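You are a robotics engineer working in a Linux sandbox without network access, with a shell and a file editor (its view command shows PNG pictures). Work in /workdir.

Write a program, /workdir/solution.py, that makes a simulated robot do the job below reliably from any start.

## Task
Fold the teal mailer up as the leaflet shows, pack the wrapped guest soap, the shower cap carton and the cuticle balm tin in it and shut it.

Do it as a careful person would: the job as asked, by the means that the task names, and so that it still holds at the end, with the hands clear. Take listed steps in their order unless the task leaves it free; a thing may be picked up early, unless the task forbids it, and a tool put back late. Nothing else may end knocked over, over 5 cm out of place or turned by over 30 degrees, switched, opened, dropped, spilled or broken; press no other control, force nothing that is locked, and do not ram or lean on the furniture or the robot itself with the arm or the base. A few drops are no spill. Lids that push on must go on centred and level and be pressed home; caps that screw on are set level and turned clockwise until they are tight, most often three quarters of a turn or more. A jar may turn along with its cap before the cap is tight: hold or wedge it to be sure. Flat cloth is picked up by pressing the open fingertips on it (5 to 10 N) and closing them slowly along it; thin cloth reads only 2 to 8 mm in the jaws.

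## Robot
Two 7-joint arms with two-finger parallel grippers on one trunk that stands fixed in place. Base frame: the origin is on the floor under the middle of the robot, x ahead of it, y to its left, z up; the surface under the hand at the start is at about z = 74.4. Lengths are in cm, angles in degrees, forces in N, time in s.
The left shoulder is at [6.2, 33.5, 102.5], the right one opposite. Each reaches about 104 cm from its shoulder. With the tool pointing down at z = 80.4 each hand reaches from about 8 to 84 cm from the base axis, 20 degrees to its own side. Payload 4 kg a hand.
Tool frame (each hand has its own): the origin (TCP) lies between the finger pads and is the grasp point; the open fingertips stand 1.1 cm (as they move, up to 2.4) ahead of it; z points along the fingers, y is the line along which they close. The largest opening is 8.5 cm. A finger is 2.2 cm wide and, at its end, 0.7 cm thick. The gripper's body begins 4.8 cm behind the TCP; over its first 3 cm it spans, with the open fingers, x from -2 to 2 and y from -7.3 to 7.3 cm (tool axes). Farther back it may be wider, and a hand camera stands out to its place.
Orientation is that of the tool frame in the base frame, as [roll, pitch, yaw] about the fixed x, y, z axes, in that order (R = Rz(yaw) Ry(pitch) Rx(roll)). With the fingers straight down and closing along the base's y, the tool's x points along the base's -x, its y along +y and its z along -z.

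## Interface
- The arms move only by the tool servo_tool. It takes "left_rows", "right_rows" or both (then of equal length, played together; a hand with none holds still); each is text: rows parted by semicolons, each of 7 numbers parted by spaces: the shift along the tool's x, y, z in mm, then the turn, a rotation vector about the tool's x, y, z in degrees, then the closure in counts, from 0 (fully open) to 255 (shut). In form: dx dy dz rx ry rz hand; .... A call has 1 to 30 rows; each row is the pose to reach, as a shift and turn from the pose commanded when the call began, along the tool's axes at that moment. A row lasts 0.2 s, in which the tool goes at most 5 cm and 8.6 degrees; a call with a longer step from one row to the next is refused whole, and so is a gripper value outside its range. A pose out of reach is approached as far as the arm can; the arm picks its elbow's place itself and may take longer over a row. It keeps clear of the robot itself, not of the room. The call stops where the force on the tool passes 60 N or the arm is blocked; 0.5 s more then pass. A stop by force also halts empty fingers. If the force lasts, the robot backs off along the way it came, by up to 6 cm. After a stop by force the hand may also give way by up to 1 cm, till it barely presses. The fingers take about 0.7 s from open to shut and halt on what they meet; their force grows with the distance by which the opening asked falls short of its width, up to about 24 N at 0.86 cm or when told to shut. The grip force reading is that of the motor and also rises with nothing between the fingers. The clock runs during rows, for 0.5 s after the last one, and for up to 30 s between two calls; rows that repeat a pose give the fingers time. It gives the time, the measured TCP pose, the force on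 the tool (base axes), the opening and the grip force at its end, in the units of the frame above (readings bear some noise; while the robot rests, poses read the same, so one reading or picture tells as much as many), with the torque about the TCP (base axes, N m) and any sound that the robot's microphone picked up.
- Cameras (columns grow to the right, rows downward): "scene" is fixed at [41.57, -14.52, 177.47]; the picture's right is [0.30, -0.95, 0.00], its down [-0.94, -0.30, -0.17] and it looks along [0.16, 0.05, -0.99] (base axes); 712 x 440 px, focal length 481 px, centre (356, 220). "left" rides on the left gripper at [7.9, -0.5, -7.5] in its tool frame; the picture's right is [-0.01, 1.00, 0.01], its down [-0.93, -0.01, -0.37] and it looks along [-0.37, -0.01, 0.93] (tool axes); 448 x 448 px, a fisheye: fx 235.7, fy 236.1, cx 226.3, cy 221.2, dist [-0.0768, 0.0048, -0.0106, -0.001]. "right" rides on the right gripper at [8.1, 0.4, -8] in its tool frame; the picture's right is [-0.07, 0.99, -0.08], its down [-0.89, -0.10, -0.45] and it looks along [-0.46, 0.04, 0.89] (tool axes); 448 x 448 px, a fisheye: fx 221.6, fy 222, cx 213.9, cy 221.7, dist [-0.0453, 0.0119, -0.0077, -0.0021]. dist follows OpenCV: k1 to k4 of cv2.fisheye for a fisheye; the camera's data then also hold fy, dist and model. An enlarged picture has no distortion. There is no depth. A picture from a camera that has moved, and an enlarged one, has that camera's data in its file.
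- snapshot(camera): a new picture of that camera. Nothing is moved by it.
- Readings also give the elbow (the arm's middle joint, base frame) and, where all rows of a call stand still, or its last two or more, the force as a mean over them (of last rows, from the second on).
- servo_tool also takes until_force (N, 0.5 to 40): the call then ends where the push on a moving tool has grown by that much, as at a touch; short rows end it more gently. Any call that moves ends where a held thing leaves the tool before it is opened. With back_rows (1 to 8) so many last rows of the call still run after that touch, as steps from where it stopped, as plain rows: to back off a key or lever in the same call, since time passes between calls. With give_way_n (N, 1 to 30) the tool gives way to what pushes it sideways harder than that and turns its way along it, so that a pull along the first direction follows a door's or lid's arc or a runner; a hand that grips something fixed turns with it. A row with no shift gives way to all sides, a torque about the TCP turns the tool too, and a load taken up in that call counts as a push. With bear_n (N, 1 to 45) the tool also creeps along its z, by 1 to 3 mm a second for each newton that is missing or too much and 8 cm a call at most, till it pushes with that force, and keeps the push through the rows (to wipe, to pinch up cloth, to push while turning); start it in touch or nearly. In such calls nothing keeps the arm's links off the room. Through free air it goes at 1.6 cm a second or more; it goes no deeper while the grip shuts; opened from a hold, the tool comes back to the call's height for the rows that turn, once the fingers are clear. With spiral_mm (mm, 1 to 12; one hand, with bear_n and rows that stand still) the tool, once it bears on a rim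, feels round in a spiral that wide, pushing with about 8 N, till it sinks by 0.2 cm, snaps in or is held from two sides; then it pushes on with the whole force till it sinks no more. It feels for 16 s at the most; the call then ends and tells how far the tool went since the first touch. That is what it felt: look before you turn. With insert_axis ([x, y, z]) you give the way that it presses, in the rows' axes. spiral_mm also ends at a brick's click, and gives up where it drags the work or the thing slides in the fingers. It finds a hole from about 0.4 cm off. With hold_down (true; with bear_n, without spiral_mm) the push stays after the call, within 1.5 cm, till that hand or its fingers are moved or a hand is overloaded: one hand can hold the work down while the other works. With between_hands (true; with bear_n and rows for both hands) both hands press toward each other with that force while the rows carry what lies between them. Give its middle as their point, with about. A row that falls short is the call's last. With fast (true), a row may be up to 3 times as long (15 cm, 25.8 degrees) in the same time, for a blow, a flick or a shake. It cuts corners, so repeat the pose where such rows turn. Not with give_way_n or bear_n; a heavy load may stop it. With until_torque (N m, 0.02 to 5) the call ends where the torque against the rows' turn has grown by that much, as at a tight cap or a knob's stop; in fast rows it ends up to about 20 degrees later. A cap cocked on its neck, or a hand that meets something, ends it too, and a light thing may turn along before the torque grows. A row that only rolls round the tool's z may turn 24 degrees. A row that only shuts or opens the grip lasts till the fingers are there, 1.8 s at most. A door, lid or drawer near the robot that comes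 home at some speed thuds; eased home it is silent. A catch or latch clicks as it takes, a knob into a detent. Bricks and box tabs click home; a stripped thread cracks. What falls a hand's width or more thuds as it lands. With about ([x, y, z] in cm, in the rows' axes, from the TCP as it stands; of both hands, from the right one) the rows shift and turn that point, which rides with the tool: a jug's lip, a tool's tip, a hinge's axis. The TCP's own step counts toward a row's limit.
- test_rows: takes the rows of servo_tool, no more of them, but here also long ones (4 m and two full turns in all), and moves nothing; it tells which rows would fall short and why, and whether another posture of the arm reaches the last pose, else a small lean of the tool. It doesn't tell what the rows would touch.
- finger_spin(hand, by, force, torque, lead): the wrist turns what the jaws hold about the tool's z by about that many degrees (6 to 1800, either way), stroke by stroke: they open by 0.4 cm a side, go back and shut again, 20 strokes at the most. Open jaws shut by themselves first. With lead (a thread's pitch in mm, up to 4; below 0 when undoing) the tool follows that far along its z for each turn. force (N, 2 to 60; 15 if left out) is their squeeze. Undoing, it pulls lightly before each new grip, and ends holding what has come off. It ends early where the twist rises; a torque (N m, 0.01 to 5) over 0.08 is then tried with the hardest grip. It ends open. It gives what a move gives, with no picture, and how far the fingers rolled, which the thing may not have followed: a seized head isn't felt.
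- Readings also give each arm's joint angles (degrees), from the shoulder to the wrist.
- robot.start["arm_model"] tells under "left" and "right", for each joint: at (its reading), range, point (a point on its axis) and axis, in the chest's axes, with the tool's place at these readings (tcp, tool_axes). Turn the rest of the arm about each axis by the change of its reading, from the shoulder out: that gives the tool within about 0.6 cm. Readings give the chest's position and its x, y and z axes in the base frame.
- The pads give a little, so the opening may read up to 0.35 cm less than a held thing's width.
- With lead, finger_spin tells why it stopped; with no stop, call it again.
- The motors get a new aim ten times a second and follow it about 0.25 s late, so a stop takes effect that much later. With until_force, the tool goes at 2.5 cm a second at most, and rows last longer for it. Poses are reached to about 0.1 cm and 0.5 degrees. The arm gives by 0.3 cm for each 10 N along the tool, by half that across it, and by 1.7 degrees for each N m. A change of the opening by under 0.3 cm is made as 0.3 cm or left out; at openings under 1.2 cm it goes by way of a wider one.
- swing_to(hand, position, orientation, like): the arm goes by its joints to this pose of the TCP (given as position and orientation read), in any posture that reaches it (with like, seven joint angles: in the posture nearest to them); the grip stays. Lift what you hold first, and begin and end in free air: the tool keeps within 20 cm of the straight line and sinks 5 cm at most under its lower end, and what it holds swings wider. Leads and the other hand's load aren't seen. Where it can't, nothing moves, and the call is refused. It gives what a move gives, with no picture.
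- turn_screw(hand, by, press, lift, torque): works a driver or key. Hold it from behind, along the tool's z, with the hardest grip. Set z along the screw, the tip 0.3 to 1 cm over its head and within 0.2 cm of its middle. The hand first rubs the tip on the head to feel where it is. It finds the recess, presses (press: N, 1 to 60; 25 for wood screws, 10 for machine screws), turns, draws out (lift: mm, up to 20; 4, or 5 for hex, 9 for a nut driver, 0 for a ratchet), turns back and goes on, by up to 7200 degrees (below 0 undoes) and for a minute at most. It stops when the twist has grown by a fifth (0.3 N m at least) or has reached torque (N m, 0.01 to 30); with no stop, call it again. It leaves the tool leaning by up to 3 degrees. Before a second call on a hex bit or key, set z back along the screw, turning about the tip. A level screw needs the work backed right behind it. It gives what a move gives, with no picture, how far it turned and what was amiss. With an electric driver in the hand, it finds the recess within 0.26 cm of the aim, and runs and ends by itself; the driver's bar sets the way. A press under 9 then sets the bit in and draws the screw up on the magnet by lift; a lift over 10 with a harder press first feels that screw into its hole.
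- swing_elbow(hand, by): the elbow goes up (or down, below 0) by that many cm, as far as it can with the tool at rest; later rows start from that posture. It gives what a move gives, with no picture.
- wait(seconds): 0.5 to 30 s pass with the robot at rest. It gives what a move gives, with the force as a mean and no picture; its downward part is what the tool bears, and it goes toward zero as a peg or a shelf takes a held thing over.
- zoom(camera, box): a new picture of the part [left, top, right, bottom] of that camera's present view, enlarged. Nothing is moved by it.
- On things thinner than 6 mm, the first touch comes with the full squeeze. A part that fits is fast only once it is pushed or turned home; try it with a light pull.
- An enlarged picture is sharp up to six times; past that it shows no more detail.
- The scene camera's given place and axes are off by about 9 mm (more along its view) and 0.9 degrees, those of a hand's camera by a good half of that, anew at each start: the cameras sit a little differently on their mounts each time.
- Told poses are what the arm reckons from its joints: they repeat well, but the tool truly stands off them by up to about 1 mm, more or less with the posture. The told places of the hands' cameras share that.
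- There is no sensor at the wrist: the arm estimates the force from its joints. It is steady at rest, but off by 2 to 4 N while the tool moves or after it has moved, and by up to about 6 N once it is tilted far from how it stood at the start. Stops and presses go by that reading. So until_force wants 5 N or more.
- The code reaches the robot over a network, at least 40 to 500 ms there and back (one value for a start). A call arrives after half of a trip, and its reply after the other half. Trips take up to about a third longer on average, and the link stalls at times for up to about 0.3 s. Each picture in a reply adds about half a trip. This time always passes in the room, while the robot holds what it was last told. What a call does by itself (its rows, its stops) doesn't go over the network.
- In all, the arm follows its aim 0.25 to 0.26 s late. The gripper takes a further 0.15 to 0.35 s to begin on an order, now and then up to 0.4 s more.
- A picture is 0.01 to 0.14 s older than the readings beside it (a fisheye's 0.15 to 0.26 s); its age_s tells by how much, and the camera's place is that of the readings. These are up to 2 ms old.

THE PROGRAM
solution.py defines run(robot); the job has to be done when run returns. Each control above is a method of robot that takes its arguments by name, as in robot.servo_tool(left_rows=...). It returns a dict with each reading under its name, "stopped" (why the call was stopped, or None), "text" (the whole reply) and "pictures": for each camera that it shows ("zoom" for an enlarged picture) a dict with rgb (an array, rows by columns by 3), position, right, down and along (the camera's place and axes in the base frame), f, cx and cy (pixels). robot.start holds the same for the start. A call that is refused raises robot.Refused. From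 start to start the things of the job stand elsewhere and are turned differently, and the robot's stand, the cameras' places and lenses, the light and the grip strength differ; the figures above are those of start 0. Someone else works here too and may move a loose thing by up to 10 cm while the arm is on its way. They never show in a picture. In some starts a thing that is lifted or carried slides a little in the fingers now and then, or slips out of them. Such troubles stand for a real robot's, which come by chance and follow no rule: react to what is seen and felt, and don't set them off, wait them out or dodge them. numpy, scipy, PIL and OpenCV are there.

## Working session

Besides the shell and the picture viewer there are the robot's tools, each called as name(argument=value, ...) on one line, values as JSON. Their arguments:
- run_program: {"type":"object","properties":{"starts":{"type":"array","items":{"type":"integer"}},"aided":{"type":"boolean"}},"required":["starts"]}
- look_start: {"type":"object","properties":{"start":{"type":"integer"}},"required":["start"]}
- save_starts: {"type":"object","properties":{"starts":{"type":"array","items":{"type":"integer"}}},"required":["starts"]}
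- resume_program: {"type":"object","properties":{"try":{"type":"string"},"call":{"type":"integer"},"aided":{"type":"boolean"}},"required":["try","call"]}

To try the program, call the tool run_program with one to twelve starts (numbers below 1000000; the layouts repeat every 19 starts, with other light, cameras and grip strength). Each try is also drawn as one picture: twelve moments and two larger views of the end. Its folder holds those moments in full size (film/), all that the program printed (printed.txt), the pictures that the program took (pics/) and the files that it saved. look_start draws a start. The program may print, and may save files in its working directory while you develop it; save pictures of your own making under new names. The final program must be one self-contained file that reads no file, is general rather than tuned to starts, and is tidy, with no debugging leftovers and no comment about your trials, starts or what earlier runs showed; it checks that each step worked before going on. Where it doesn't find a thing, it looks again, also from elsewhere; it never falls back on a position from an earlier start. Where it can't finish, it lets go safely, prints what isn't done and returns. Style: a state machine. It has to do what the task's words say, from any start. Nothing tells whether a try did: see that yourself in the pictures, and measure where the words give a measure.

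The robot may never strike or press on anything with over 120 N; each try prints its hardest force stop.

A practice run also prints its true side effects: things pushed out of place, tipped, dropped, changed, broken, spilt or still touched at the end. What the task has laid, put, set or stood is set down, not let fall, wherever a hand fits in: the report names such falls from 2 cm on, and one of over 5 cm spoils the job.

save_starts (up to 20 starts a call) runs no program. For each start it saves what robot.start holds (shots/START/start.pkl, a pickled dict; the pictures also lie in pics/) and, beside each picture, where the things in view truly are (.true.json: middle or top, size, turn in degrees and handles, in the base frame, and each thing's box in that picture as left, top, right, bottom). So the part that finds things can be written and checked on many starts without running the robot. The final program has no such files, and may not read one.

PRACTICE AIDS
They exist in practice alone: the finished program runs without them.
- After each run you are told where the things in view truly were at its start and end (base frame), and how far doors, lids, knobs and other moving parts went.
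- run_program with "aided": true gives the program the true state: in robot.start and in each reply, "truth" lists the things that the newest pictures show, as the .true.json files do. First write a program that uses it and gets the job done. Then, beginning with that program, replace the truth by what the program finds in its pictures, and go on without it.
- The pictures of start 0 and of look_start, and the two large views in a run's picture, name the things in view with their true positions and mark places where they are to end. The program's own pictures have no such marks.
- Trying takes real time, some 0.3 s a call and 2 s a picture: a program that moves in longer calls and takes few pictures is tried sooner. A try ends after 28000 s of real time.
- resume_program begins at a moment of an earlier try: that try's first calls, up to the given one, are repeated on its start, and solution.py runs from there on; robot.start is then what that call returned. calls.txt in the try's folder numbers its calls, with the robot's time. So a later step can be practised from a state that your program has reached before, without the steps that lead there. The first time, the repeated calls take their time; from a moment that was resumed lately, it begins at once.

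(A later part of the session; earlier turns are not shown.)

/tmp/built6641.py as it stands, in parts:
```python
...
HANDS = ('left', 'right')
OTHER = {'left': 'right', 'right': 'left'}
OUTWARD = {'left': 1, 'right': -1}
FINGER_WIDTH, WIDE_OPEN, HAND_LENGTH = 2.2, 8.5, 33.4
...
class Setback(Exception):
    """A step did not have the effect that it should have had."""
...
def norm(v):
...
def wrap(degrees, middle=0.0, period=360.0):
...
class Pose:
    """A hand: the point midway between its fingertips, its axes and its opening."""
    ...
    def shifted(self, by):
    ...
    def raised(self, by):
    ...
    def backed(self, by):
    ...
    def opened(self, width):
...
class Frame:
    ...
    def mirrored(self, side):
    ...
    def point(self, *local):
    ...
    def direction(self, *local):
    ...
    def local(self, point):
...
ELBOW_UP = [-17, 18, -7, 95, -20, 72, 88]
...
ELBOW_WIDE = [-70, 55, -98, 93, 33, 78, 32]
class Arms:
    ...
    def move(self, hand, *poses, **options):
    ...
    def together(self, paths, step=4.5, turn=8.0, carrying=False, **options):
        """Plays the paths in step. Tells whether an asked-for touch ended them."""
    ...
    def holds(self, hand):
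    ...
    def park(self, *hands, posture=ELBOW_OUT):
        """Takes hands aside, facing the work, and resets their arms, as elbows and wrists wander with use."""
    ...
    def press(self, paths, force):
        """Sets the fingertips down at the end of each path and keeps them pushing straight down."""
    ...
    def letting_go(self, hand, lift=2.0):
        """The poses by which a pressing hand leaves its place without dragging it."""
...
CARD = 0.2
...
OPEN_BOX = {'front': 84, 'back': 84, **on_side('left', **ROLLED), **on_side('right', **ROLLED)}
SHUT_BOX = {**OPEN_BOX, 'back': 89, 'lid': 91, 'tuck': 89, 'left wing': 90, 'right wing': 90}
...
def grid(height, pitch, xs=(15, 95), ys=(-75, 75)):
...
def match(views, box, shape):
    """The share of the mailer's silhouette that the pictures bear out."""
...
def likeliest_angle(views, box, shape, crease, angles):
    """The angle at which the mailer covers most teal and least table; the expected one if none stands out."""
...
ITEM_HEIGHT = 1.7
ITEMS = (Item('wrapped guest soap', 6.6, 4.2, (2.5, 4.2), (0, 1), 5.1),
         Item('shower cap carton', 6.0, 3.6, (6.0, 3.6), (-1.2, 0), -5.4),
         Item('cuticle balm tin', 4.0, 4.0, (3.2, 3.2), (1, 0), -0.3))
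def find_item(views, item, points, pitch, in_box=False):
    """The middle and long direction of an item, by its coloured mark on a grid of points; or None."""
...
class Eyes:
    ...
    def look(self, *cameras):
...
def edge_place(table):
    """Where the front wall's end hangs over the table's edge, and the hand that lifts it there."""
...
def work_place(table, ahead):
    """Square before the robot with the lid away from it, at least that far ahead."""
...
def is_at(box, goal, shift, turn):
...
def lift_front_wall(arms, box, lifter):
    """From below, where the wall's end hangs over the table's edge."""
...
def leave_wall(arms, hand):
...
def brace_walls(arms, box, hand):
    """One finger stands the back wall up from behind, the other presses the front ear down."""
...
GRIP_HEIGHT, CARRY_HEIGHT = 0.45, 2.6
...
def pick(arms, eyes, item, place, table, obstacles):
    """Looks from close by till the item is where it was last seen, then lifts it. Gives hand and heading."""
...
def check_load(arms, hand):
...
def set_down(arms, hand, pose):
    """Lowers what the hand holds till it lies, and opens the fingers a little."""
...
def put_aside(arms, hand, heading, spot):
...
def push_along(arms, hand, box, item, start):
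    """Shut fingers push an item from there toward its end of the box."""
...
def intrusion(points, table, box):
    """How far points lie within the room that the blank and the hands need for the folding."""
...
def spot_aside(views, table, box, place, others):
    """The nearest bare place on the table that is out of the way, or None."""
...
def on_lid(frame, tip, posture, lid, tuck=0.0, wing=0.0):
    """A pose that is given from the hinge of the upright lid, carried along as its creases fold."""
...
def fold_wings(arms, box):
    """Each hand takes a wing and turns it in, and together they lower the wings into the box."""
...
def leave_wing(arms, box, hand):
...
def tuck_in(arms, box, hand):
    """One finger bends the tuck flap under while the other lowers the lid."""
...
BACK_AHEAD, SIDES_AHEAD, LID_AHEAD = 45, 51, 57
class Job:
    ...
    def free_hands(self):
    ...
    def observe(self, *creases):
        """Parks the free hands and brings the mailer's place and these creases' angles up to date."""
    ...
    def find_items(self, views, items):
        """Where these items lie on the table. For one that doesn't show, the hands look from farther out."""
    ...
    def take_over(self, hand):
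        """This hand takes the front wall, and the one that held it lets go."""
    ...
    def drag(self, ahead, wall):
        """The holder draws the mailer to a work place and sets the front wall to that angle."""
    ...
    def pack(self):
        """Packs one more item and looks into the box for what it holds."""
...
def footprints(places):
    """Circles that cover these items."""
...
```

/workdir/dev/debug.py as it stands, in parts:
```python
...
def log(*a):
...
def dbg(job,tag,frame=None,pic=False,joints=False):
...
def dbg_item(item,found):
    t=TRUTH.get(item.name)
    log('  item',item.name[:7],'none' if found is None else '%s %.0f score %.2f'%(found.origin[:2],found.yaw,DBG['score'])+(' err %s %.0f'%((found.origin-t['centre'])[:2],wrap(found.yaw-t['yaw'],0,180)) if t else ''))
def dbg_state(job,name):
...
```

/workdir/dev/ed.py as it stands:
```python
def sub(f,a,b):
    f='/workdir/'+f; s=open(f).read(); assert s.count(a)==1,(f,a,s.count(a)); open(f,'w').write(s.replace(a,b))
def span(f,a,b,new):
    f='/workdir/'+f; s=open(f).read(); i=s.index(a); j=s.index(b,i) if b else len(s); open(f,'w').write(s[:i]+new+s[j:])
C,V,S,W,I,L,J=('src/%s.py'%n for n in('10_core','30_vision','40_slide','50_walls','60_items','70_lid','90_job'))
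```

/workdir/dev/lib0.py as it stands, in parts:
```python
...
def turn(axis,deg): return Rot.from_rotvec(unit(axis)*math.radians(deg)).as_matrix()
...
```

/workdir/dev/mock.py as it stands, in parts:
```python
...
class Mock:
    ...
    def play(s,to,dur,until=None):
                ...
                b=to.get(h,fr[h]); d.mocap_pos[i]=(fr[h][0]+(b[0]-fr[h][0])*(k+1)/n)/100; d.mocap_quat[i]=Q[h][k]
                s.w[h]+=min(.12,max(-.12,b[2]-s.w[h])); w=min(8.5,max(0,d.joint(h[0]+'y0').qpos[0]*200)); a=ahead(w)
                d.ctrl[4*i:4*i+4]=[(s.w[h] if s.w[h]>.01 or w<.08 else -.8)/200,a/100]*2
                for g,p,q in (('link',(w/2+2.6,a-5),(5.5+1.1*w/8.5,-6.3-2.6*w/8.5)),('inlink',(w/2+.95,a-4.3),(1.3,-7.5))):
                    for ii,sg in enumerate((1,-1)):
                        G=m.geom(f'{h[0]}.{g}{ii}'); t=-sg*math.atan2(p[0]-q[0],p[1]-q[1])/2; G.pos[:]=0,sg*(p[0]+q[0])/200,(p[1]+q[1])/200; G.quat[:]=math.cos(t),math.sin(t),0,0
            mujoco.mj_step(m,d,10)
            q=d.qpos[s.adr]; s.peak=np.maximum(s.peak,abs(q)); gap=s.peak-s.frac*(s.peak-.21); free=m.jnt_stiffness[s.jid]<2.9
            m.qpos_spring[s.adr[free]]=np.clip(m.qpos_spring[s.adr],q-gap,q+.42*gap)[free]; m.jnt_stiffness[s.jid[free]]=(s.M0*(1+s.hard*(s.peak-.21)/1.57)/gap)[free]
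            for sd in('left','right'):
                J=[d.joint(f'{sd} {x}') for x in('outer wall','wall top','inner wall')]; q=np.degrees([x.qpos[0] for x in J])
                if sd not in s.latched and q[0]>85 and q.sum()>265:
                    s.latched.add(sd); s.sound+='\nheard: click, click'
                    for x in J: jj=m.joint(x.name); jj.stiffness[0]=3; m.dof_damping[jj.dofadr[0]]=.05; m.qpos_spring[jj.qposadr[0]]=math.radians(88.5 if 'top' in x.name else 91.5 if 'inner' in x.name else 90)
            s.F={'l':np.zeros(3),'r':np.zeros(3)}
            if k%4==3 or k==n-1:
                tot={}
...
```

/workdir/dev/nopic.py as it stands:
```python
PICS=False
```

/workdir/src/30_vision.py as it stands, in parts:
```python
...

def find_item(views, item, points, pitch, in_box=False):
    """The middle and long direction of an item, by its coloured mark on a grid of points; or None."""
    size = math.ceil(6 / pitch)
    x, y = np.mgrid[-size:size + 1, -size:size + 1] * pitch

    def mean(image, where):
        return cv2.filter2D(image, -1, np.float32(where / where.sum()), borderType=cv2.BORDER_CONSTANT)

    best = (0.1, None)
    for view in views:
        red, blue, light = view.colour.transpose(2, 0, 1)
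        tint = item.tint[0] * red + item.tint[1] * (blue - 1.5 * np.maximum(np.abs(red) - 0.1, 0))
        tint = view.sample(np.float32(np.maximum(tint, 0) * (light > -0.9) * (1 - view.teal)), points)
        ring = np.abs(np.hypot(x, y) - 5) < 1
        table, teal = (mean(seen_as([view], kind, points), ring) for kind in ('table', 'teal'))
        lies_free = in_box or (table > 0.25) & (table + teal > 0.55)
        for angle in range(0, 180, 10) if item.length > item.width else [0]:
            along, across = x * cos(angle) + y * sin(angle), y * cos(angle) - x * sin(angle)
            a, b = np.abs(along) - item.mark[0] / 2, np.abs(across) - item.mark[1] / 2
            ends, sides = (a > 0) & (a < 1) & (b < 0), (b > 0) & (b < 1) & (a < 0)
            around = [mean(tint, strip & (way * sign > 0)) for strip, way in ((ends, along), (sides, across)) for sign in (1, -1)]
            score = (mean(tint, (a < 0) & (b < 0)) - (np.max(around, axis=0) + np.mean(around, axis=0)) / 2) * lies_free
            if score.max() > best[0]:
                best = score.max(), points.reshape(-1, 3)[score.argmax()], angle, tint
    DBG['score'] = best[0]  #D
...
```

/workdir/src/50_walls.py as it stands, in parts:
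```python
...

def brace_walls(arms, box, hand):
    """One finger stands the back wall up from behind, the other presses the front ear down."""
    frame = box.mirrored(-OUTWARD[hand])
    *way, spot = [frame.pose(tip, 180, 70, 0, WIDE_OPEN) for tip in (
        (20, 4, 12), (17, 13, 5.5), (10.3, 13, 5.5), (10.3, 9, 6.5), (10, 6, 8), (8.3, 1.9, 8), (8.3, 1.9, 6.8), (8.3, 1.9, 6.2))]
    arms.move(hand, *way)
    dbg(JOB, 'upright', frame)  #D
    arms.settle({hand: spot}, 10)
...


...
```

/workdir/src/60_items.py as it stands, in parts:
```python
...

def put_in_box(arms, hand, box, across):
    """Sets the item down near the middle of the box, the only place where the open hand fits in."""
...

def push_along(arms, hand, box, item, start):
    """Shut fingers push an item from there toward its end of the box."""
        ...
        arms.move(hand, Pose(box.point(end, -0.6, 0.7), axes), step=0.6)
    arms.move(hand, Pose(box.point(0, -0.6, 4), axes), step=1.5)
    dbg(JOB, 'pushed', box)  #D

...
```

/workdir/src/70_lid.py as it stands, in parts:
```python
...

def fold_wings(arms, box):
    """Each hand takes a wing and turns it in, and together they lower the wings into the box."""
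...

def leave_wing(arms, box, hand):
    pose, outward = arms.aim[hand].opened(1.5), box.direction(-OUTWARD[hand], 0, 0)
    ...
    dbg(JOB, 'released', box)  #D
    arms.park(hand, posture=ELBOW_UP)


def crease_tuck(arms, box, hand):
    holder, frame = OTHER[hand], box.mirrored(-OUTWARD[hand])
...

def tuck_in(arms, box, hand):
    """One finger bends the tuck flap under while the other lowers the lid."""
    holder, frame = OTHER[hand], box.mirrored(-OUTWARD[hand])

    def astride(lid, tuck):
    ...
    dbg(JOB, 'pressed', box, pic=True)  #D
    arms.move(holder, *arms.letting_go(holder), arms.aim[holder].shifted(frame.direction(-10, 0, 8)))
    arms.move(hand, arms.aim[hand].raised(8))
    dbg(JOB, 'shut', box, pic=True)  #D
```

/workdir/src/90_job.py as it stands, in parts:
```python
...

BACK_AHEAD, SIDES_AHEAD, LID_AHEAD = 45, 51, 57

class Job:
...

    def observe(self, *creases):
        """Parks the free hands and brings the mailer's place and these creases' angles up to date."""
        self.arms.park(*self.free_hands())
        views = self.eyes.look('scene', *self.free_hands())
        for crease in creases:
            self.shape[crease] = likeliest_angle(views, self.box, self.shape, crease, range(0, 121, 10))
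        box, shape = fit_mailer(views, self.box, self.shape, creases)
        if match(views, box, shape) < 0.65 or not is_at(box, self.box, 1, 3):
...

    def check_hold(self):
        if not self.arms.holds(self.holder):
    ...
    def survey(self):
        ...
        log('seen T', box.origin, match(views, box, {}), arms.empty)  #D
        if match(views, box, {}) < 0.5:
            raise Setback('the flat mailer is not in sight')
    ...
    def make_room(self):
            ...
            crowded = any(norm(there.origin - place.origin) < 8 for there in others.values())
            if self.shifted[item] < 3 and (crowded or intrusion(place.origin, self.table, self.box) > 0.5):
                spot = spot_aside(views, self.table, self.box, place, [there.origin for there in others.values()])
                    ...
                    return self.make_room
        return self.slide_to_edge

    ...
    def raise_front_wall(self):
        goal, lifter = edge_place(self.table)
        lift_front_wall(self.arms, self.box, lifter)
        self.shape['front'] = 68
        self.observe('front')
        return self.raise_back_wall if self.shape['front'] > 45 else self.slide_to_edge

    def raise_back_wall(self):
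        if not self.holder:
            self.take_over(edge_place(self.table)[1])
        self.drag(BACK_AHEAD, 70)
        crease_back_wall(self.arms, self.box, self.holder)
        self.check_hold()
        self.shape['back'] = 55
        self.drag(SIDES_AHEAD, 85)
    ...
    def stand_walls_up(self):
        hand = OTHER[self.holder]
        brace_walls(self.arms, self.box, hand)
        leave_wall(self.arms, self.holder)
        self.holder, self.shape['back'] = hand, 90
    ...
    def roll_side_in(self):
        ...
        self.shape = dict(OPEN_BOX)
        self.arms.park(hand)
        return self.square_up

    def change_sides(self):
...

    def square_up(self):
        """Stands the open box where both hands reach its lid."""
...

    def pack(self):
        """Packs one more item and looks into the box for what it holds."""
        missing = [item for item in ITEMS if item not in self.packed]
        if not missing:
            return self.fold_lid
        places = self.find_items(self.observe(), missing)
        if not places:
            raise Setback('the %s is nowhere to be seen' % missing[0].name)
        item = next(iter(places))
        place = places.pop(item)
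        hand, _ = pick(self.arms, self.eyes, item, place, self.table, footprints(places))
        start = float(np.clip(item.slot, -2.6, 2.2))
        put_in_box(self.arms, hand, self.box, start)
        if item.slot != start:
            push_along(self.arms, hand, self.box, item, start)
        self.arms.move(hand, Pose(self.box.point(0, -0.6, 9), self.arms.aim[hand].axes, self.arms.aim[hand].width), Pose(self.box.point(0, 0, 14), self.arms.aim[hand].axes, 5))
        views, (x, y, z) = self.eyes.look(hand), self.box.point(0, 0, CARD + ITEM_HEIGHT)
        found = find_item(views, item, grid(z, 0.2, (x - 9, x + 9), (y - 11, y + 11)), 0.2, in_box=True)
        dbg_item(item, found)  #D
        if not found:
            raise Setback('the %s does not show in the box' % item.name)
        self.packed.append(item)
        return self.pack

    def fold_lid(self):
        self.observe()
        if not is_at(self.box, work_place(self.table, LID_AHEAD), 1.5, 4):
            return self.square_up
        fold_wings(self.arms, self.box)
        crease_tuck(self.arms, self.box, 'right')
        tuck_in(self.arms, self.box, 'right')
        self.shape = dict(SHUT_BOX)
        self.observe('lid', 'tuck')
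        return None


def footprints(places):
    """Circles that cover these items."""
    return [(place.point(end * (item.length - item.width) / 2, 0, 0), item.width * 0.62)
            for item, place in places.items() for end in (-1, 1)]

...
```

View /workdir/dev/v.png

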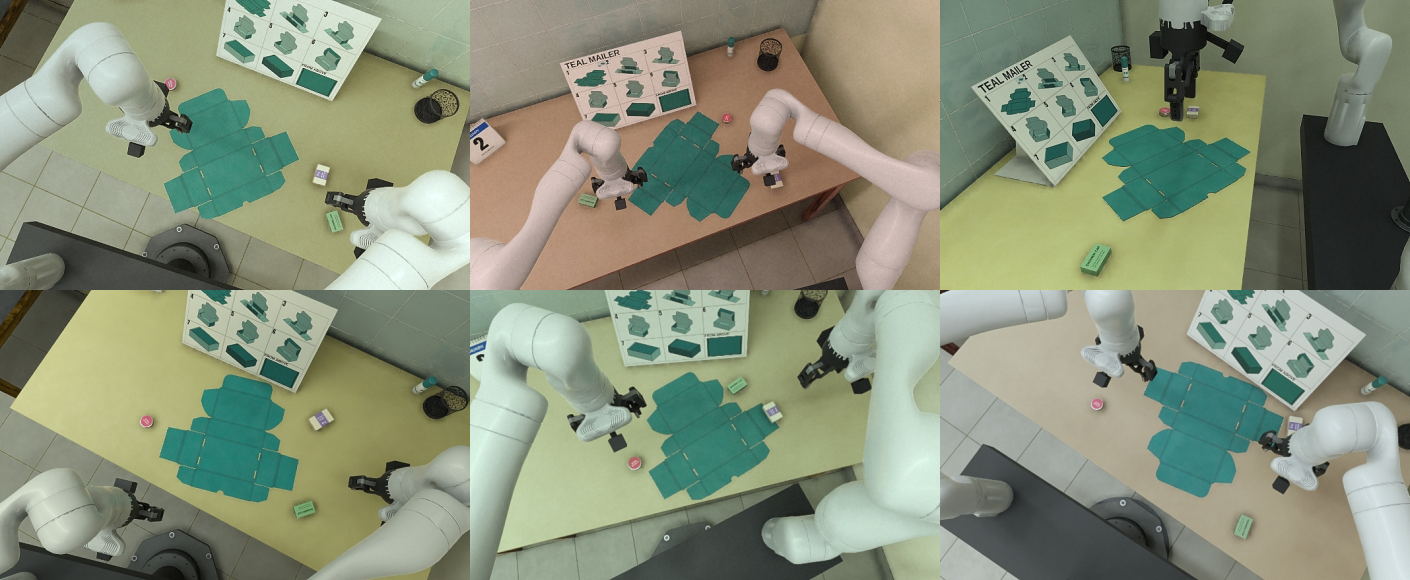

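```bash
cd /workdir/dev && python3 - <<'E'
from ed import *
sub('dev/mock.py','q+.42*gap','q+.55*gap')
span(W,"def brace_walls","    arms.move(hand, *way)",'''def brace_walls(arms, box, hand, back_angle):
    """One finger stands the back wall up from behind, the other presses the front ear down."""
    frame, low = box.mirrored(-OUTWARD[hand]), np.interp(back_angle, (28, 44), (3.4, 5.5))
    *way, spot = [frame.pose(tip, 180, 70, 0, WIDE_OPEN) for tip in (
        (21, 6, 12), (17, 13.5, low), (10.3, 13.5, low), (10.3, 9, 6.5), (10, 6, 8),
        (8.3, 1.9, 8), (8.3, 1.9, 6.8), (8.3, 1.9, 6.2))]
''')
span(I,"def put_in_box","def push_along",'''def bring_beside(arms, hand, box):
    """Carries the item low and wide of the lid to the box's side, and turns it the way it goes in."""
    frame, held = box.mirrored(-OUTWARD[hand]), arms.aim[hand]
    u, v, z = frame.local(held.tip)
    beside = frame.pose((26, 1, z + 3 * norm(held.axes[2, :2])), 225, width=held.width)
    clear = [held.shifted(frame.direction(26 - u, 0, 0))] if u < 26 else []
    arms.move(hand, *clear, beside, step=3, carrying=True)


def put_in_box(arms, hand, box, across):
    """Sets the item down near the middle of the box, the only place where the open hand fits in."""
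    side, held = -OUTWARD[hand], arms.aim[hand]
    height = held.tip[2] - CARRY_HEIGHT - box.origin[2] + CARD

    def pose(u, v, z, heading=267):
        return box.mirrored(side).pose((u, v, z), heading, width=held.width)

    check_load(arms, hand)
    arms.move(hand, pose(17, -2, height + 7.4, 250), pose(across * side, -0.6, height + 7.4), carrying=True)
    if arms.move(hand, pose(across * side, -0.6, height + 1.2), until_force=9, carrying=True):
        raise Setback('the way down into the box is not free')
    set_down(arms, hand, pose(across * side, -0.6, height))
    dbg(JOB, 'set down', box)  #D
    arms.move(hand, arms.aim[hand].raised(2.6))


''')
sub(I,"    arms.move(hand, Pose(box.point(0, -0.6, 4), axes), step=1.5)\n","    arms.move(hand, Pose(box.point(start / 2, -0.6, 4), axes), step=1.5)\n")
sub(V,"def find_item(views, item, points, pitch, in_box=False):","def find_item(views, item, points, pitch, within=None):")
sub(V,"        lies_free = in_box or (table > 0.25) & (table + teal > 0.55)\n","        lies_free = (table > 0.25) & (table + teal > 0.55) if within is None else within\n")

span(L,"def fold_wings","def leave_wing",'''def fold_wings(arms, box, slope, wings):
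    """Each hand takes a wing and turns it in, and together they lower the wings into the box."""
    def grip(hand, turned=0.0, lowered=0.0):
        return on_lid(box.mirrored(-OUTWARD[hand]), (11.7, 0, 7.1), [180], slope + (45 - slope) * lowered,
                      wing=wings[hand] + (98 - wings[hand]) * turned)

    arms.park(*HANDS, posture=ELBOW_WIDE)
    arms.together({hand: [grip(hand).opened(5).backed(9), grip(hand).opened(5), grip(hand).opened(2.5), *[grip(hand)] * 4]
                   for hand in HANDS})
    dbg(JOB, 'wings taken', box, pic=True)  #D
    if not all(map(arms.holds, HANDS)):
        raise Setback('the fingers missed a wing')
    arms.together({hand: [grip(hand, part, 0.06) for part in np.linspace(0, 1, 15)]
                   + [grip(hand, 1, part) for part in np.linspace(0.12, 1, 7)] for hand in HANDS})
    dbg(JOB, 'wings in', box, pic=True, joints=True)  #D


''')
span(L,"def crease_tuck","def tuck_in",'''def tuck_grip(box, hand, slope, tuck=0.0, width=0.0):
    return on_lid(box.mirrored(-OUTWARD[hand]), (5.6, 0, 13.6), (0, 80, 0, width), slope, tuck)


def take_tuck(arms, box, hand, slope, tuck):
    grip = tuck_grip(box, hand, slope, tuck)
    arms.move(hand, box.mirrored(-OUTWARD[hand]).pose((20, -5, 20), 20, 40, 0, 3),
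              grip.opened(3.5).backed(7), grip.opened(3.5), *[grip] * 5)
    dbg(JOB, 'tuck taken', box, pic=True)  #D
    if not arms.holds(hand):
        raise Setback('the fingers missed the tuck flap')


def press_rim(arms, box, hand):
    frame = box.mirrored(-OUTWARD[hand])
    rim = frame.pose((10.1, 0, 5.85), 180, 18, 0, 5)
    arms.press({hand: [rim.shifted(frame.direction(8, 0, 5)), rim]}, 12)
    dbg(JOB, 'rim', box)  #D


def crease_tuck(arms, box, hand):
    """The tuck flap is bent back against the lid, which the wings hold in the box."""
    angles = [(54, 0), (62, 0), *[(slope, (70 - slope) * 1.7) for slope in range(70, 41, -4)],
              *[(42, tuck) for tuck in range(55, 96, 8)]]
    arms.move(hand, *[tuck_grip(box, hand, *pair) for pair in angles])
    dbg(JOB, 'tuck bent', box, pic=True, joints=True)  #D
    free = tuck_grip(box, hand, 48, 44, 2.5)
    arms.move(hand, tuck_grip(box, hand, 44, 75), tuck_grip(box, hand, 46, 60), free.opened(0), *[free] * 4, free.backed(6))
    dbg(JOB, 'tuck free', box, pic=True)  #D


''')
sub(L,'''    """One finger bends the tuck flap under while the other lowers the lid."""
    holder, frame = OTHER[hand], box.mirrored(-OUTWARD[hand])
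''','''    """One finger bends the tuck flap under while the other lowers the lid."""
    frame = box.mirrored(-OUTWARD[hand])
''')
sub(L,"    arms.move(holder, *arms.letting_go(holder), arms.aim[holder].shifted(frame.direction(-10, 0, 8)))\n","")

sub(J,"BACK_AHEAD, SIDES_AHEAD, LID_AHEAD = 45, 51, 57","BACK_AHEAD, SIDES_AHEAD, PACK_AHEAD, LID_AHEAD = 45, 51, 47, 57")
sub(J,"match(views, box, {}) < 0.5:","match(views, box, {}) < 0.7:")
sub(J,"""        if not self.holder:
            self.take_over(edge_place(self.table)[1])
""","""        if not self.holder:
            self.observe('front')
            if self.shape['front'] < 45:
                return self.slide_to_edge
            self.take_over(edge_place(self.table)[1])
""")
sub(J,"""        goal, lifter = edge_place(self.table)
        lift_front_wall(self.arms, self.box, lifter)
        self.shape['front'] = 68
        self.observe('front')
        return self.raise_back_wall if self.shape['front'] > 45 else self.slide_to_edge
""","""        lift_front_wall(self.arms, self.box, edge_place(self.table)[1])
        self.shape['front'] = 68
        return self.raise_back_wall
""")
sub(J,"""        brace_walls(self.arms, self.box, hand)
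""","""        brace_walls(self.arms, self.box, hand, self.shape['back'])
        if likeliest_angle(self.eyes.look('scene', *HANDS), self.box, {**self.shape, 'back': 90}, 'back', (20, 45, 90)) < 90:
            raise Setback('the back wall has not come upright')
""")
span(J,"            if self.shifted[item] < 3 and","        return self.slide_to_edge",'''            depth = intrusion(place.origin, self.table, self.box)
            if self.shifted[item] == 3 or not (crowded or depth > 0.5):
                continue
            spot = spot_aside(views, self.table, self.box, place, [there.origin for there in others.values()])
            log('aside', item.name, spot)  #D
            if spot is None or norm((spot - place.origin)[:2]) < 2:
                continue
            if not self.shifted[item] or intrusion(spot, self.table, self.box) < depth - 3:
                self.shifted[item] += 1
                put_aside(self.arms, *pick(self.arms, self.eyes, item, place, self.table, footprints(others)), spot)
                return self.make_room
''')
sub(J,"""        self.arms.park(hand)
        return self.square_up
""","""        self.arms.park(hand)
        return self.pack
""")
span(J,"    def square_up","\n\ndef footprints",'''    def pack(self):
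        """Looks what the box holds, and packs one more item."""
        self.stand_at(PACK_AHEAD, 3, 6)
        inside = self.contents()
        self.packed = list(inside)
        missing = [item for item in ITEMS if item not in inside]
        if not missing:
            return self.turn_wings_in
        places = self.find_items(self.observe(), missing)
        if not places:
            raise Setback('the %s is nowhere to be seen' % missing[0].name)
        item = next(iter(places))
        place = places.pop(item)
        hand, _ = pick(self.arms, self.eyes, item, place, self.table, footprints(places))
        bring_beside(self.arms, hand, self.box)
        self.locate(self.eyes.look('scene', *HANDS))
        if not is_at(self.box, work_place(self.table, PACK_AHEAD), 5, 12):
            raise Setback('the box has been moved')
        start = float(np.clip(item.slot, -2.6, 2.2))
        put_in_box(self.arms, hand, self.box, start)
        if item.slot != start:
            push_along(self.arms, hand, self.box, item, start)
        pose = self.arms.aim[hand]
        self.arms.move(hand, pose.raised(6), pose.raised(12).shifted(self.box.direction(0, -7, 0)))
        return self.pack

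    def turn_wings_in(self):
        self.stand_at(LID_AHEAD, 1.5, 4)
        wings = {hand: self.shape.get(hand + ' wing', 0) for hand in HANDS}
        fold_wings(self.arms, self.box, self.lid_slope() + 3, wings)
        self.holder = 'left'
        self.shape.update({'lid': 135 - self.shape['back'], 'left wing': 92, 'right wing': 92})
        leave_wing(self.arms, self.box, 'right')
        return self.bend_tuck_flap

    def bend_tuck_flap(self):
        self.arms.park('right', posture=ELBOW_UP)
        take_tuck(self.arms, self.box, 'right', self.lid_slope(), self.shape.get('tuck', 0))
        if 'left' not in self.arms.preload:
            leave_wing(self.arms, self.box, 'left')
            self.arms.park('left', posture=ELBOW_UP)
            press_rim(self.arms, self.box, 'left')
        self.shape['tuck'] = 44
        crease_tuck(self.arms, self.box, 'right')
        return self.shut_lid

    def shut_lid(self):
        arms = self.arms
        arms.park(*self.free_hands(), posture=ELBOW_UP)
        if not self.holder:
            press_rim(arms, self.box, 'left')
        self.holder = None
        tuck_in(arms, self.box, 'right')
        arms.move('left', *arms.letting_go('left'), arms.aim['left'].shifted(self.box.direction(-10, 0, 8)))
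        self.shape = dict(SHUT_BOX)
        self.observe('lid', 'tuck')
        if self.lid_slope() < 82:
            raise Setback('the lid has not stayed shut')
        return None
''')
sub(L,"    arms.park(hand, posture=ELBOW_UP)\n","")
span(J,"    def observe","        for crease in creases:",'''    def observe(self, *creases):
        self.arms.park(*self.free_hands())
        return self.locate(self.eyes.look('scene', *self.free_hands()), *creases)

    def locate(self, views, *creases):
        """Brings the mailer's place and these creases' angles up to date."""
''')
sub(J,"    def check_hold(self):",'''    def stand_at(self, ahead, shift, turn):
        """Leaves the open box standing free at a work place, to within that shift and turn."""
        for _ in range(3):
            if self.holder:
                self.drag(ahead, OPEN_BOX['front'])
                leave_wall(self.arms, self.holder)
                self.holder = None
            self.observe()
            if is_at(self.box, work_place(self.table, ahead), shift, turn):
                return
            self.take_over('left' if wrap(self.box.yaw + 90) < 0 else 'right')
        raise Setback('the box does not stay in its place')

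    def contents(self):
        """The items that a look into the open box shows, with their places."""
        self.arms.move('right', self.box.pose((0, -9, 11), 90, width=WIDE_OPEN))
        views, (x, y, z) = self.eyes.look('right'), self.box.point(0, 0, CARD + ITEM_HEIGHT)
        points = grid(z, 0.2, (x - 12, x + 12), (y - 14, y + 14))
        within = np.all(np.abs(self.box.local(points))[..., :2] < (8, 4.5), axis=2)
        places = {item: find_item(views, item, points, 0.2, within) for item in ITEMS}
        [dbg_item(item, find_item(views, item, points, 0.2, within)) for item in ITEMS]  #D
        return {item: place for item, place in places.items() if place}

    def lid_slope(self):
        return self.shape['back'] + self.shape.get('lid', 0) - 90

    def check_hold(self):''')
E
cd /workdir; sed -i "s/'none' if found is None/'none %.2f'%DBG['score'] if found is None/" dev/debug.py; dev/M nopic.py "layout=0,muc=.27,quiet=1" > /tmp/o.txt; grep -E "^(back up|ears|upright|held)" /tmp/o.txt | cut -c1-180; sed -n '/== pack/,$p' /tmp/o.txt | dev/F | cut -c1-210
```

```text
back up |M[-0.1 0. 0.1] -0 0 bw=56 fw=69 l=-2  >> l.pad0/fw:24 l.pad1/fw:24 r.pad0/lid:14
ears |M[-0. -0. 0.2] 0 0 bw=57 fw=89 lbe=89 lfe=89 l=-2  >> l.pad0/lfe:1 r.pad0/fw:24 r.pad1/fw:25
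ears |M[ 0.1 -0. 0.2] -0 1 bw=57 fw=89 lbe=89 lfe=88 l=-2 rbe=89 rfe=89  >> l.pad0/fw:25 l.pad1/fw:24 r.pad1/rfe:1
upright |M[-0.1 0.1 0.2] -0 1 bw=92 fw=89 lbe=89 lfe=88 llw=9 low=2 l=4 rbe=89 rfe=88 riw=-13 row=41 rwt=-7  >> l.inlink1/llw:1 l.palm/llw:5 r.pad0/fw:24 r.pad1/fw:24
held |M[-0.2 0. 0.2] -1 0 bw=91 fw=91 lbe=89 lfe=87 llw=4 low=2 l=2 rbe=89 rfe=88 riw=-13 row=41 rwt=-7  >> l.inlink1/llw:1 l.pad0/lfe:8 r.pad0/fw:24 r.pad1/fw:24
== pack #214  >> r.pad0/fw:24 r.pad1/fw:24
fit |M[0. 0. 0.1] 0.1 bw=84 fw=84  >> r.pad0/fw:25 r.pad1/fw:24
  item wrapped none 0.10
  item shower  none 0.10
  item cuticle none 0.10
fit |M[0. 0. 0.1] 0.1 bw=84 fw=84
  item wrapped [ 62.2 -43.8] -1 score 0.35 err [0.1 0.2] 0
  item shower  [ 37.8 -51. ] 34 score 0.28 err [-0.1  0. ] 1
  item cuticle [72.2 17. ] 37 score 0.32 err [-0.2  0. ] 7
  item wrapped [ 62. -44.] -1 score 0.39 err [-0.1  0. ] 0
  item wrapped [ 62. -44.] -1 score 0.40 err [-0.1  0. ] 0
gripped 5.5 |M[0. 0. 0.1] 0 0 bw=84 fw=84  >> r.pad0/wgs:6 r.pad1/wgs:6
fit |M[0. 0. 0.1] 0.3 bw=84 fw=84  >> r.pad0/wgs:6 r.pad1/wgs:6
set down |M[0. 0. 0.1] 0 0 bw=84 fw=84 wra[ 2.2 -0.7 1.1] -3  >> r.pad0/wgs:6 r.pad1/wgs:6
pushed |M[0. 0. 0.1] 0 0 bw=84 fw=84 wra[ 4.9 -0.8 1.1] -3  >> base/wgs:2 r.pad1/wgs:1
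== pack #257
fit |M[0. 0. 0.1] 0.1 bw=84 fw=84
  item wrapped [46.2 -4.8] -4 score 0.40 err [0.  0.1] -1
  item shower  none 0.10
  item cuticle none 0.10
fit |M[0. 0. 0.1] 0.1 bw=84 fw=84
  item shower  [ 37.8 -51. ] 34 score 0.28 err [-0.1  0. ] 1
  item cuticle [72.2 17. ] 37 score 0.32 err [-0.2  0. ] 7
  item shower  [ 37.8 -51. ] 34 score 0.33 err [-0.1  0. ] 0
  item shower  [ 37.8 -51. ] 34 score 0.33 err [-0.1  0. ] 0
gripped 13.9 |M[0. 0. 0.1] 0 0 bw=84 fw=84  >> r.pad0/scc:14 r.pad1/scc:14
fit |M[0. 0. 0.1] 0.2 bw=84 fw=84  >> r.pad0/scc:14 r.pad1/scc:14
set down |M[0. 0. 0.1] 0 0 bw=84 fw=84 wra[ 4.9 -0.8 1.1] -3 sho[-2.6 -0.7 1.1] -3  >> r.pad0/scc:14 r.pad1/scc:14
pushed |M[0. 0. 0.1] 0 0 bw=84 fw=84 wra[ 4.9 -0.8 1.1] -3 sho[-5.4 -0.6 1.1] -3  >> base/scc:2 r.pad0/scc:1
== pack #298
fit |M[0. 0. 0.1] 0.1 bw=84 fw=84
  item wrapped [46.2 -4.8] -4 score 0.40 err [0.  0.1] -1
  item shower  [46.4  5.4] -4 score 0.31 err [ 0. -0.] -1
  item cuticle none 0.10
fit |M[0. 0. 0.1] 0.1 bw=84 fw=84
  item cuticle [72.2 17. ] 37 score 0.32 err [-0.2  0. ] 7
  item cuticle [72.4 17. ] 34 score 0.30 err [0. 0.] 4
  item cuticle [72.4 17. ] -42 score 0.30 err [0. 0.] -72
gripped 16.6 |M[0. 0. 0.1] 0 0 bw=84 fw=84  >> l.pad0/cbt:17 l.pad1/cbt:17
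fit |M[0. 0. 0.1] -0.1 bw=84 fw=84  >> l.pad0/cbt:17 l.pad1/cbt:17
set down |M[0. 0. 0.1] -0 0 bw=84 fw=84 wra[ 5.1 -0.8 1.1] -3 sho[-5.5 -0.6 1.1] -3 cut[-0.3 -0.6 1. ] -57  >> l.pad0/cbt:17 l.pad1/cbt:17
== pack #335
fit |M[-0. 0. 0.1] -0.0 bw=84 fw=84
  item wrapped [46.2 -5. ] -2 score 0.41 err [-0.   0.1] 0
  item shower  [46.4  5.4] -2 score 0.32 err [ 0.  -0.2] 0
  item cuticle [46.4  0.4] -35 score 0.31 err [-0.   0.1] 22
== turn_wings_in #344
fit |M[0. 0. 0.1] 0.0 bw=84 fw=84
fit |M[0. 0. 0.1] -0.1 bw=84 fw=84  >> l.pad0/fw:24 l.pad1/fw:24
wings taken |M[0. 0.1 0.1] -0 0 bw=84 fw=84 l=3  >> l.pad0/llw:24 l.pad1/llw:24 r.pad0/rlw:25 r.pad1/rlw:25
wings in |M[0. 0.6 0.1] -0 0 bw=89 fw=84 llw=98 l=46 rlw=98  >> l.pad0/llw:28 l.pad1/llw:26 r.pad0/rlw:27 r.pad1/rlw:30
released |M[-0. 0.9 0.1] 0 0 bw=92 fw=84 llw=98 l=43 rlw=88  >> base/wgs:2 l.pad0/llw:31 l.pad1/llw:31 lfe/lwt:2 r.pad0/rlw:1 rfe/rwt:2
== bend_tuck_flap #364
tuck taken |M[-0. 0.9 0.1] 0 0 bw=92 fw=84 llw=98 l=43 rlw=88  >> base/wgs:2 l.pad0/llw:36 l.pad1/llw:38 lfe/lwt:2 r.pad0/tf:24 r.pad1/tf:24
released |M[0. 0.9 0.1] 0 0 bw=92 fw=84 llw=88 l=43 rlw=88  >> l.pad1/llw:2 lfe/lwt:2 r.pad0/tf:24 r.pad1/tf:24
rim |M[0. 0.9 0.1] 0 0 bw=92 fw=84 llw=88 l=43 rlw=88  >> l.pad0/lwt:6 l.pad1/lwt:6 r.pad0/tf:24 r.pad1/tf:24
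tuck bent |M[0. 0.9 0.1] 0 0 bw=91 fw=84 llw=88 l=42 rlw=87 tf=94  >> l.pad0/lwt:5 l.pad1/lwt:6 lfe/lwt:2 r.pad0/tf:24 r.pad1/tf:24
tuck free |M[0. 0.9 0.1] 0 0 bw=92 fw=84 llw=89 l=46 rlw=88 tf=46  >> l.pad0/lwt:5 l.pad1/lwt:6 lfe/lwt:2 r.pad0/tf:24 r.pad1/tf:24
== shut_lid #376
tuck under |M[0.1 0.9 0.1] 0 0 bw=84 fw=84 llw=89 l=61 rlw=88 tf=105  >> l.pad0/lwt:5 l.pad1/lwt:6 lbe/lwt:2 lfe/lwt:2 r.pad0/tf:2 r.pad1/lid:1
tuck in |M[0.1 0.9 0.1] 0 0 bw=84 fw=84 llw=89 l=77 rlw=88 tf=102  >> l.pad0/lwt:5 l.pad1/lwt:5 lbe/lwt:2 lfe/lwt:2 r.pad0/tf:2
half |M[0.1 0.9 0.1] 0 0 bw=85 fw=84 llw=88 l=82 rlw=88 tf=90  >> l.pad0/lwt:5 l.pad1/lwt:5 lbe/lwt:2 lfe/lwt:3 r.pad0/tf:1 r.pad1/lid:1
pressed |M[0.1 0.9 0.1] 0 0 bw=86 fw=84 llw=88 l=95 rlw=88 tf=84  >> l.pad0/lwt:5 l.pad1/lwt:5 lfe/lwt:3 r.pad1/lid:1
shut |M[0.1 0.9 0.1] 0 0 bw=86 fw=84 llw=88 l=95 rlw=88 tf=84 wra[ 3.9 -0.5 1.1] -3 sho[-6.5 -0.4 1.1] -10 cut[-1.1 -0.3 1. ] -57  >> l.pad0/lwt:5 l.pad1/lwt:5 lfe/lwt:2
fit |M[0. 0. 0.1] 0.0 bw=86 fw=84 llw=87 l=95 rlw=87 tf=84  >> l.pad0/lwt:4 l.pad1/lwt:4 lfe/lwt:2 WARN {'l:swing': 'dev5 sink4 [ 0 16 -2 94 -5 70 70]', 'r:swing': 'dev5 sink5 [ 12  19   9  90  -3  76 -12]'}
The mailer is folded, packed and shut.
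```

```bash
cd /workdir; grep -hE "^(wings|rim|tuck|half|pressed|shut)" runs/035*/log.txt | sed -E 's/#.*\|M/M/' | dev/F | cut -c1-120; nproc; dev/B nopic.py; (dev/MA "1 3 8 13 14 11 18 7 9 16 2 10" "quiet=1" nopic.py >/dev/null 2>&1 &)
```

```text
2
```

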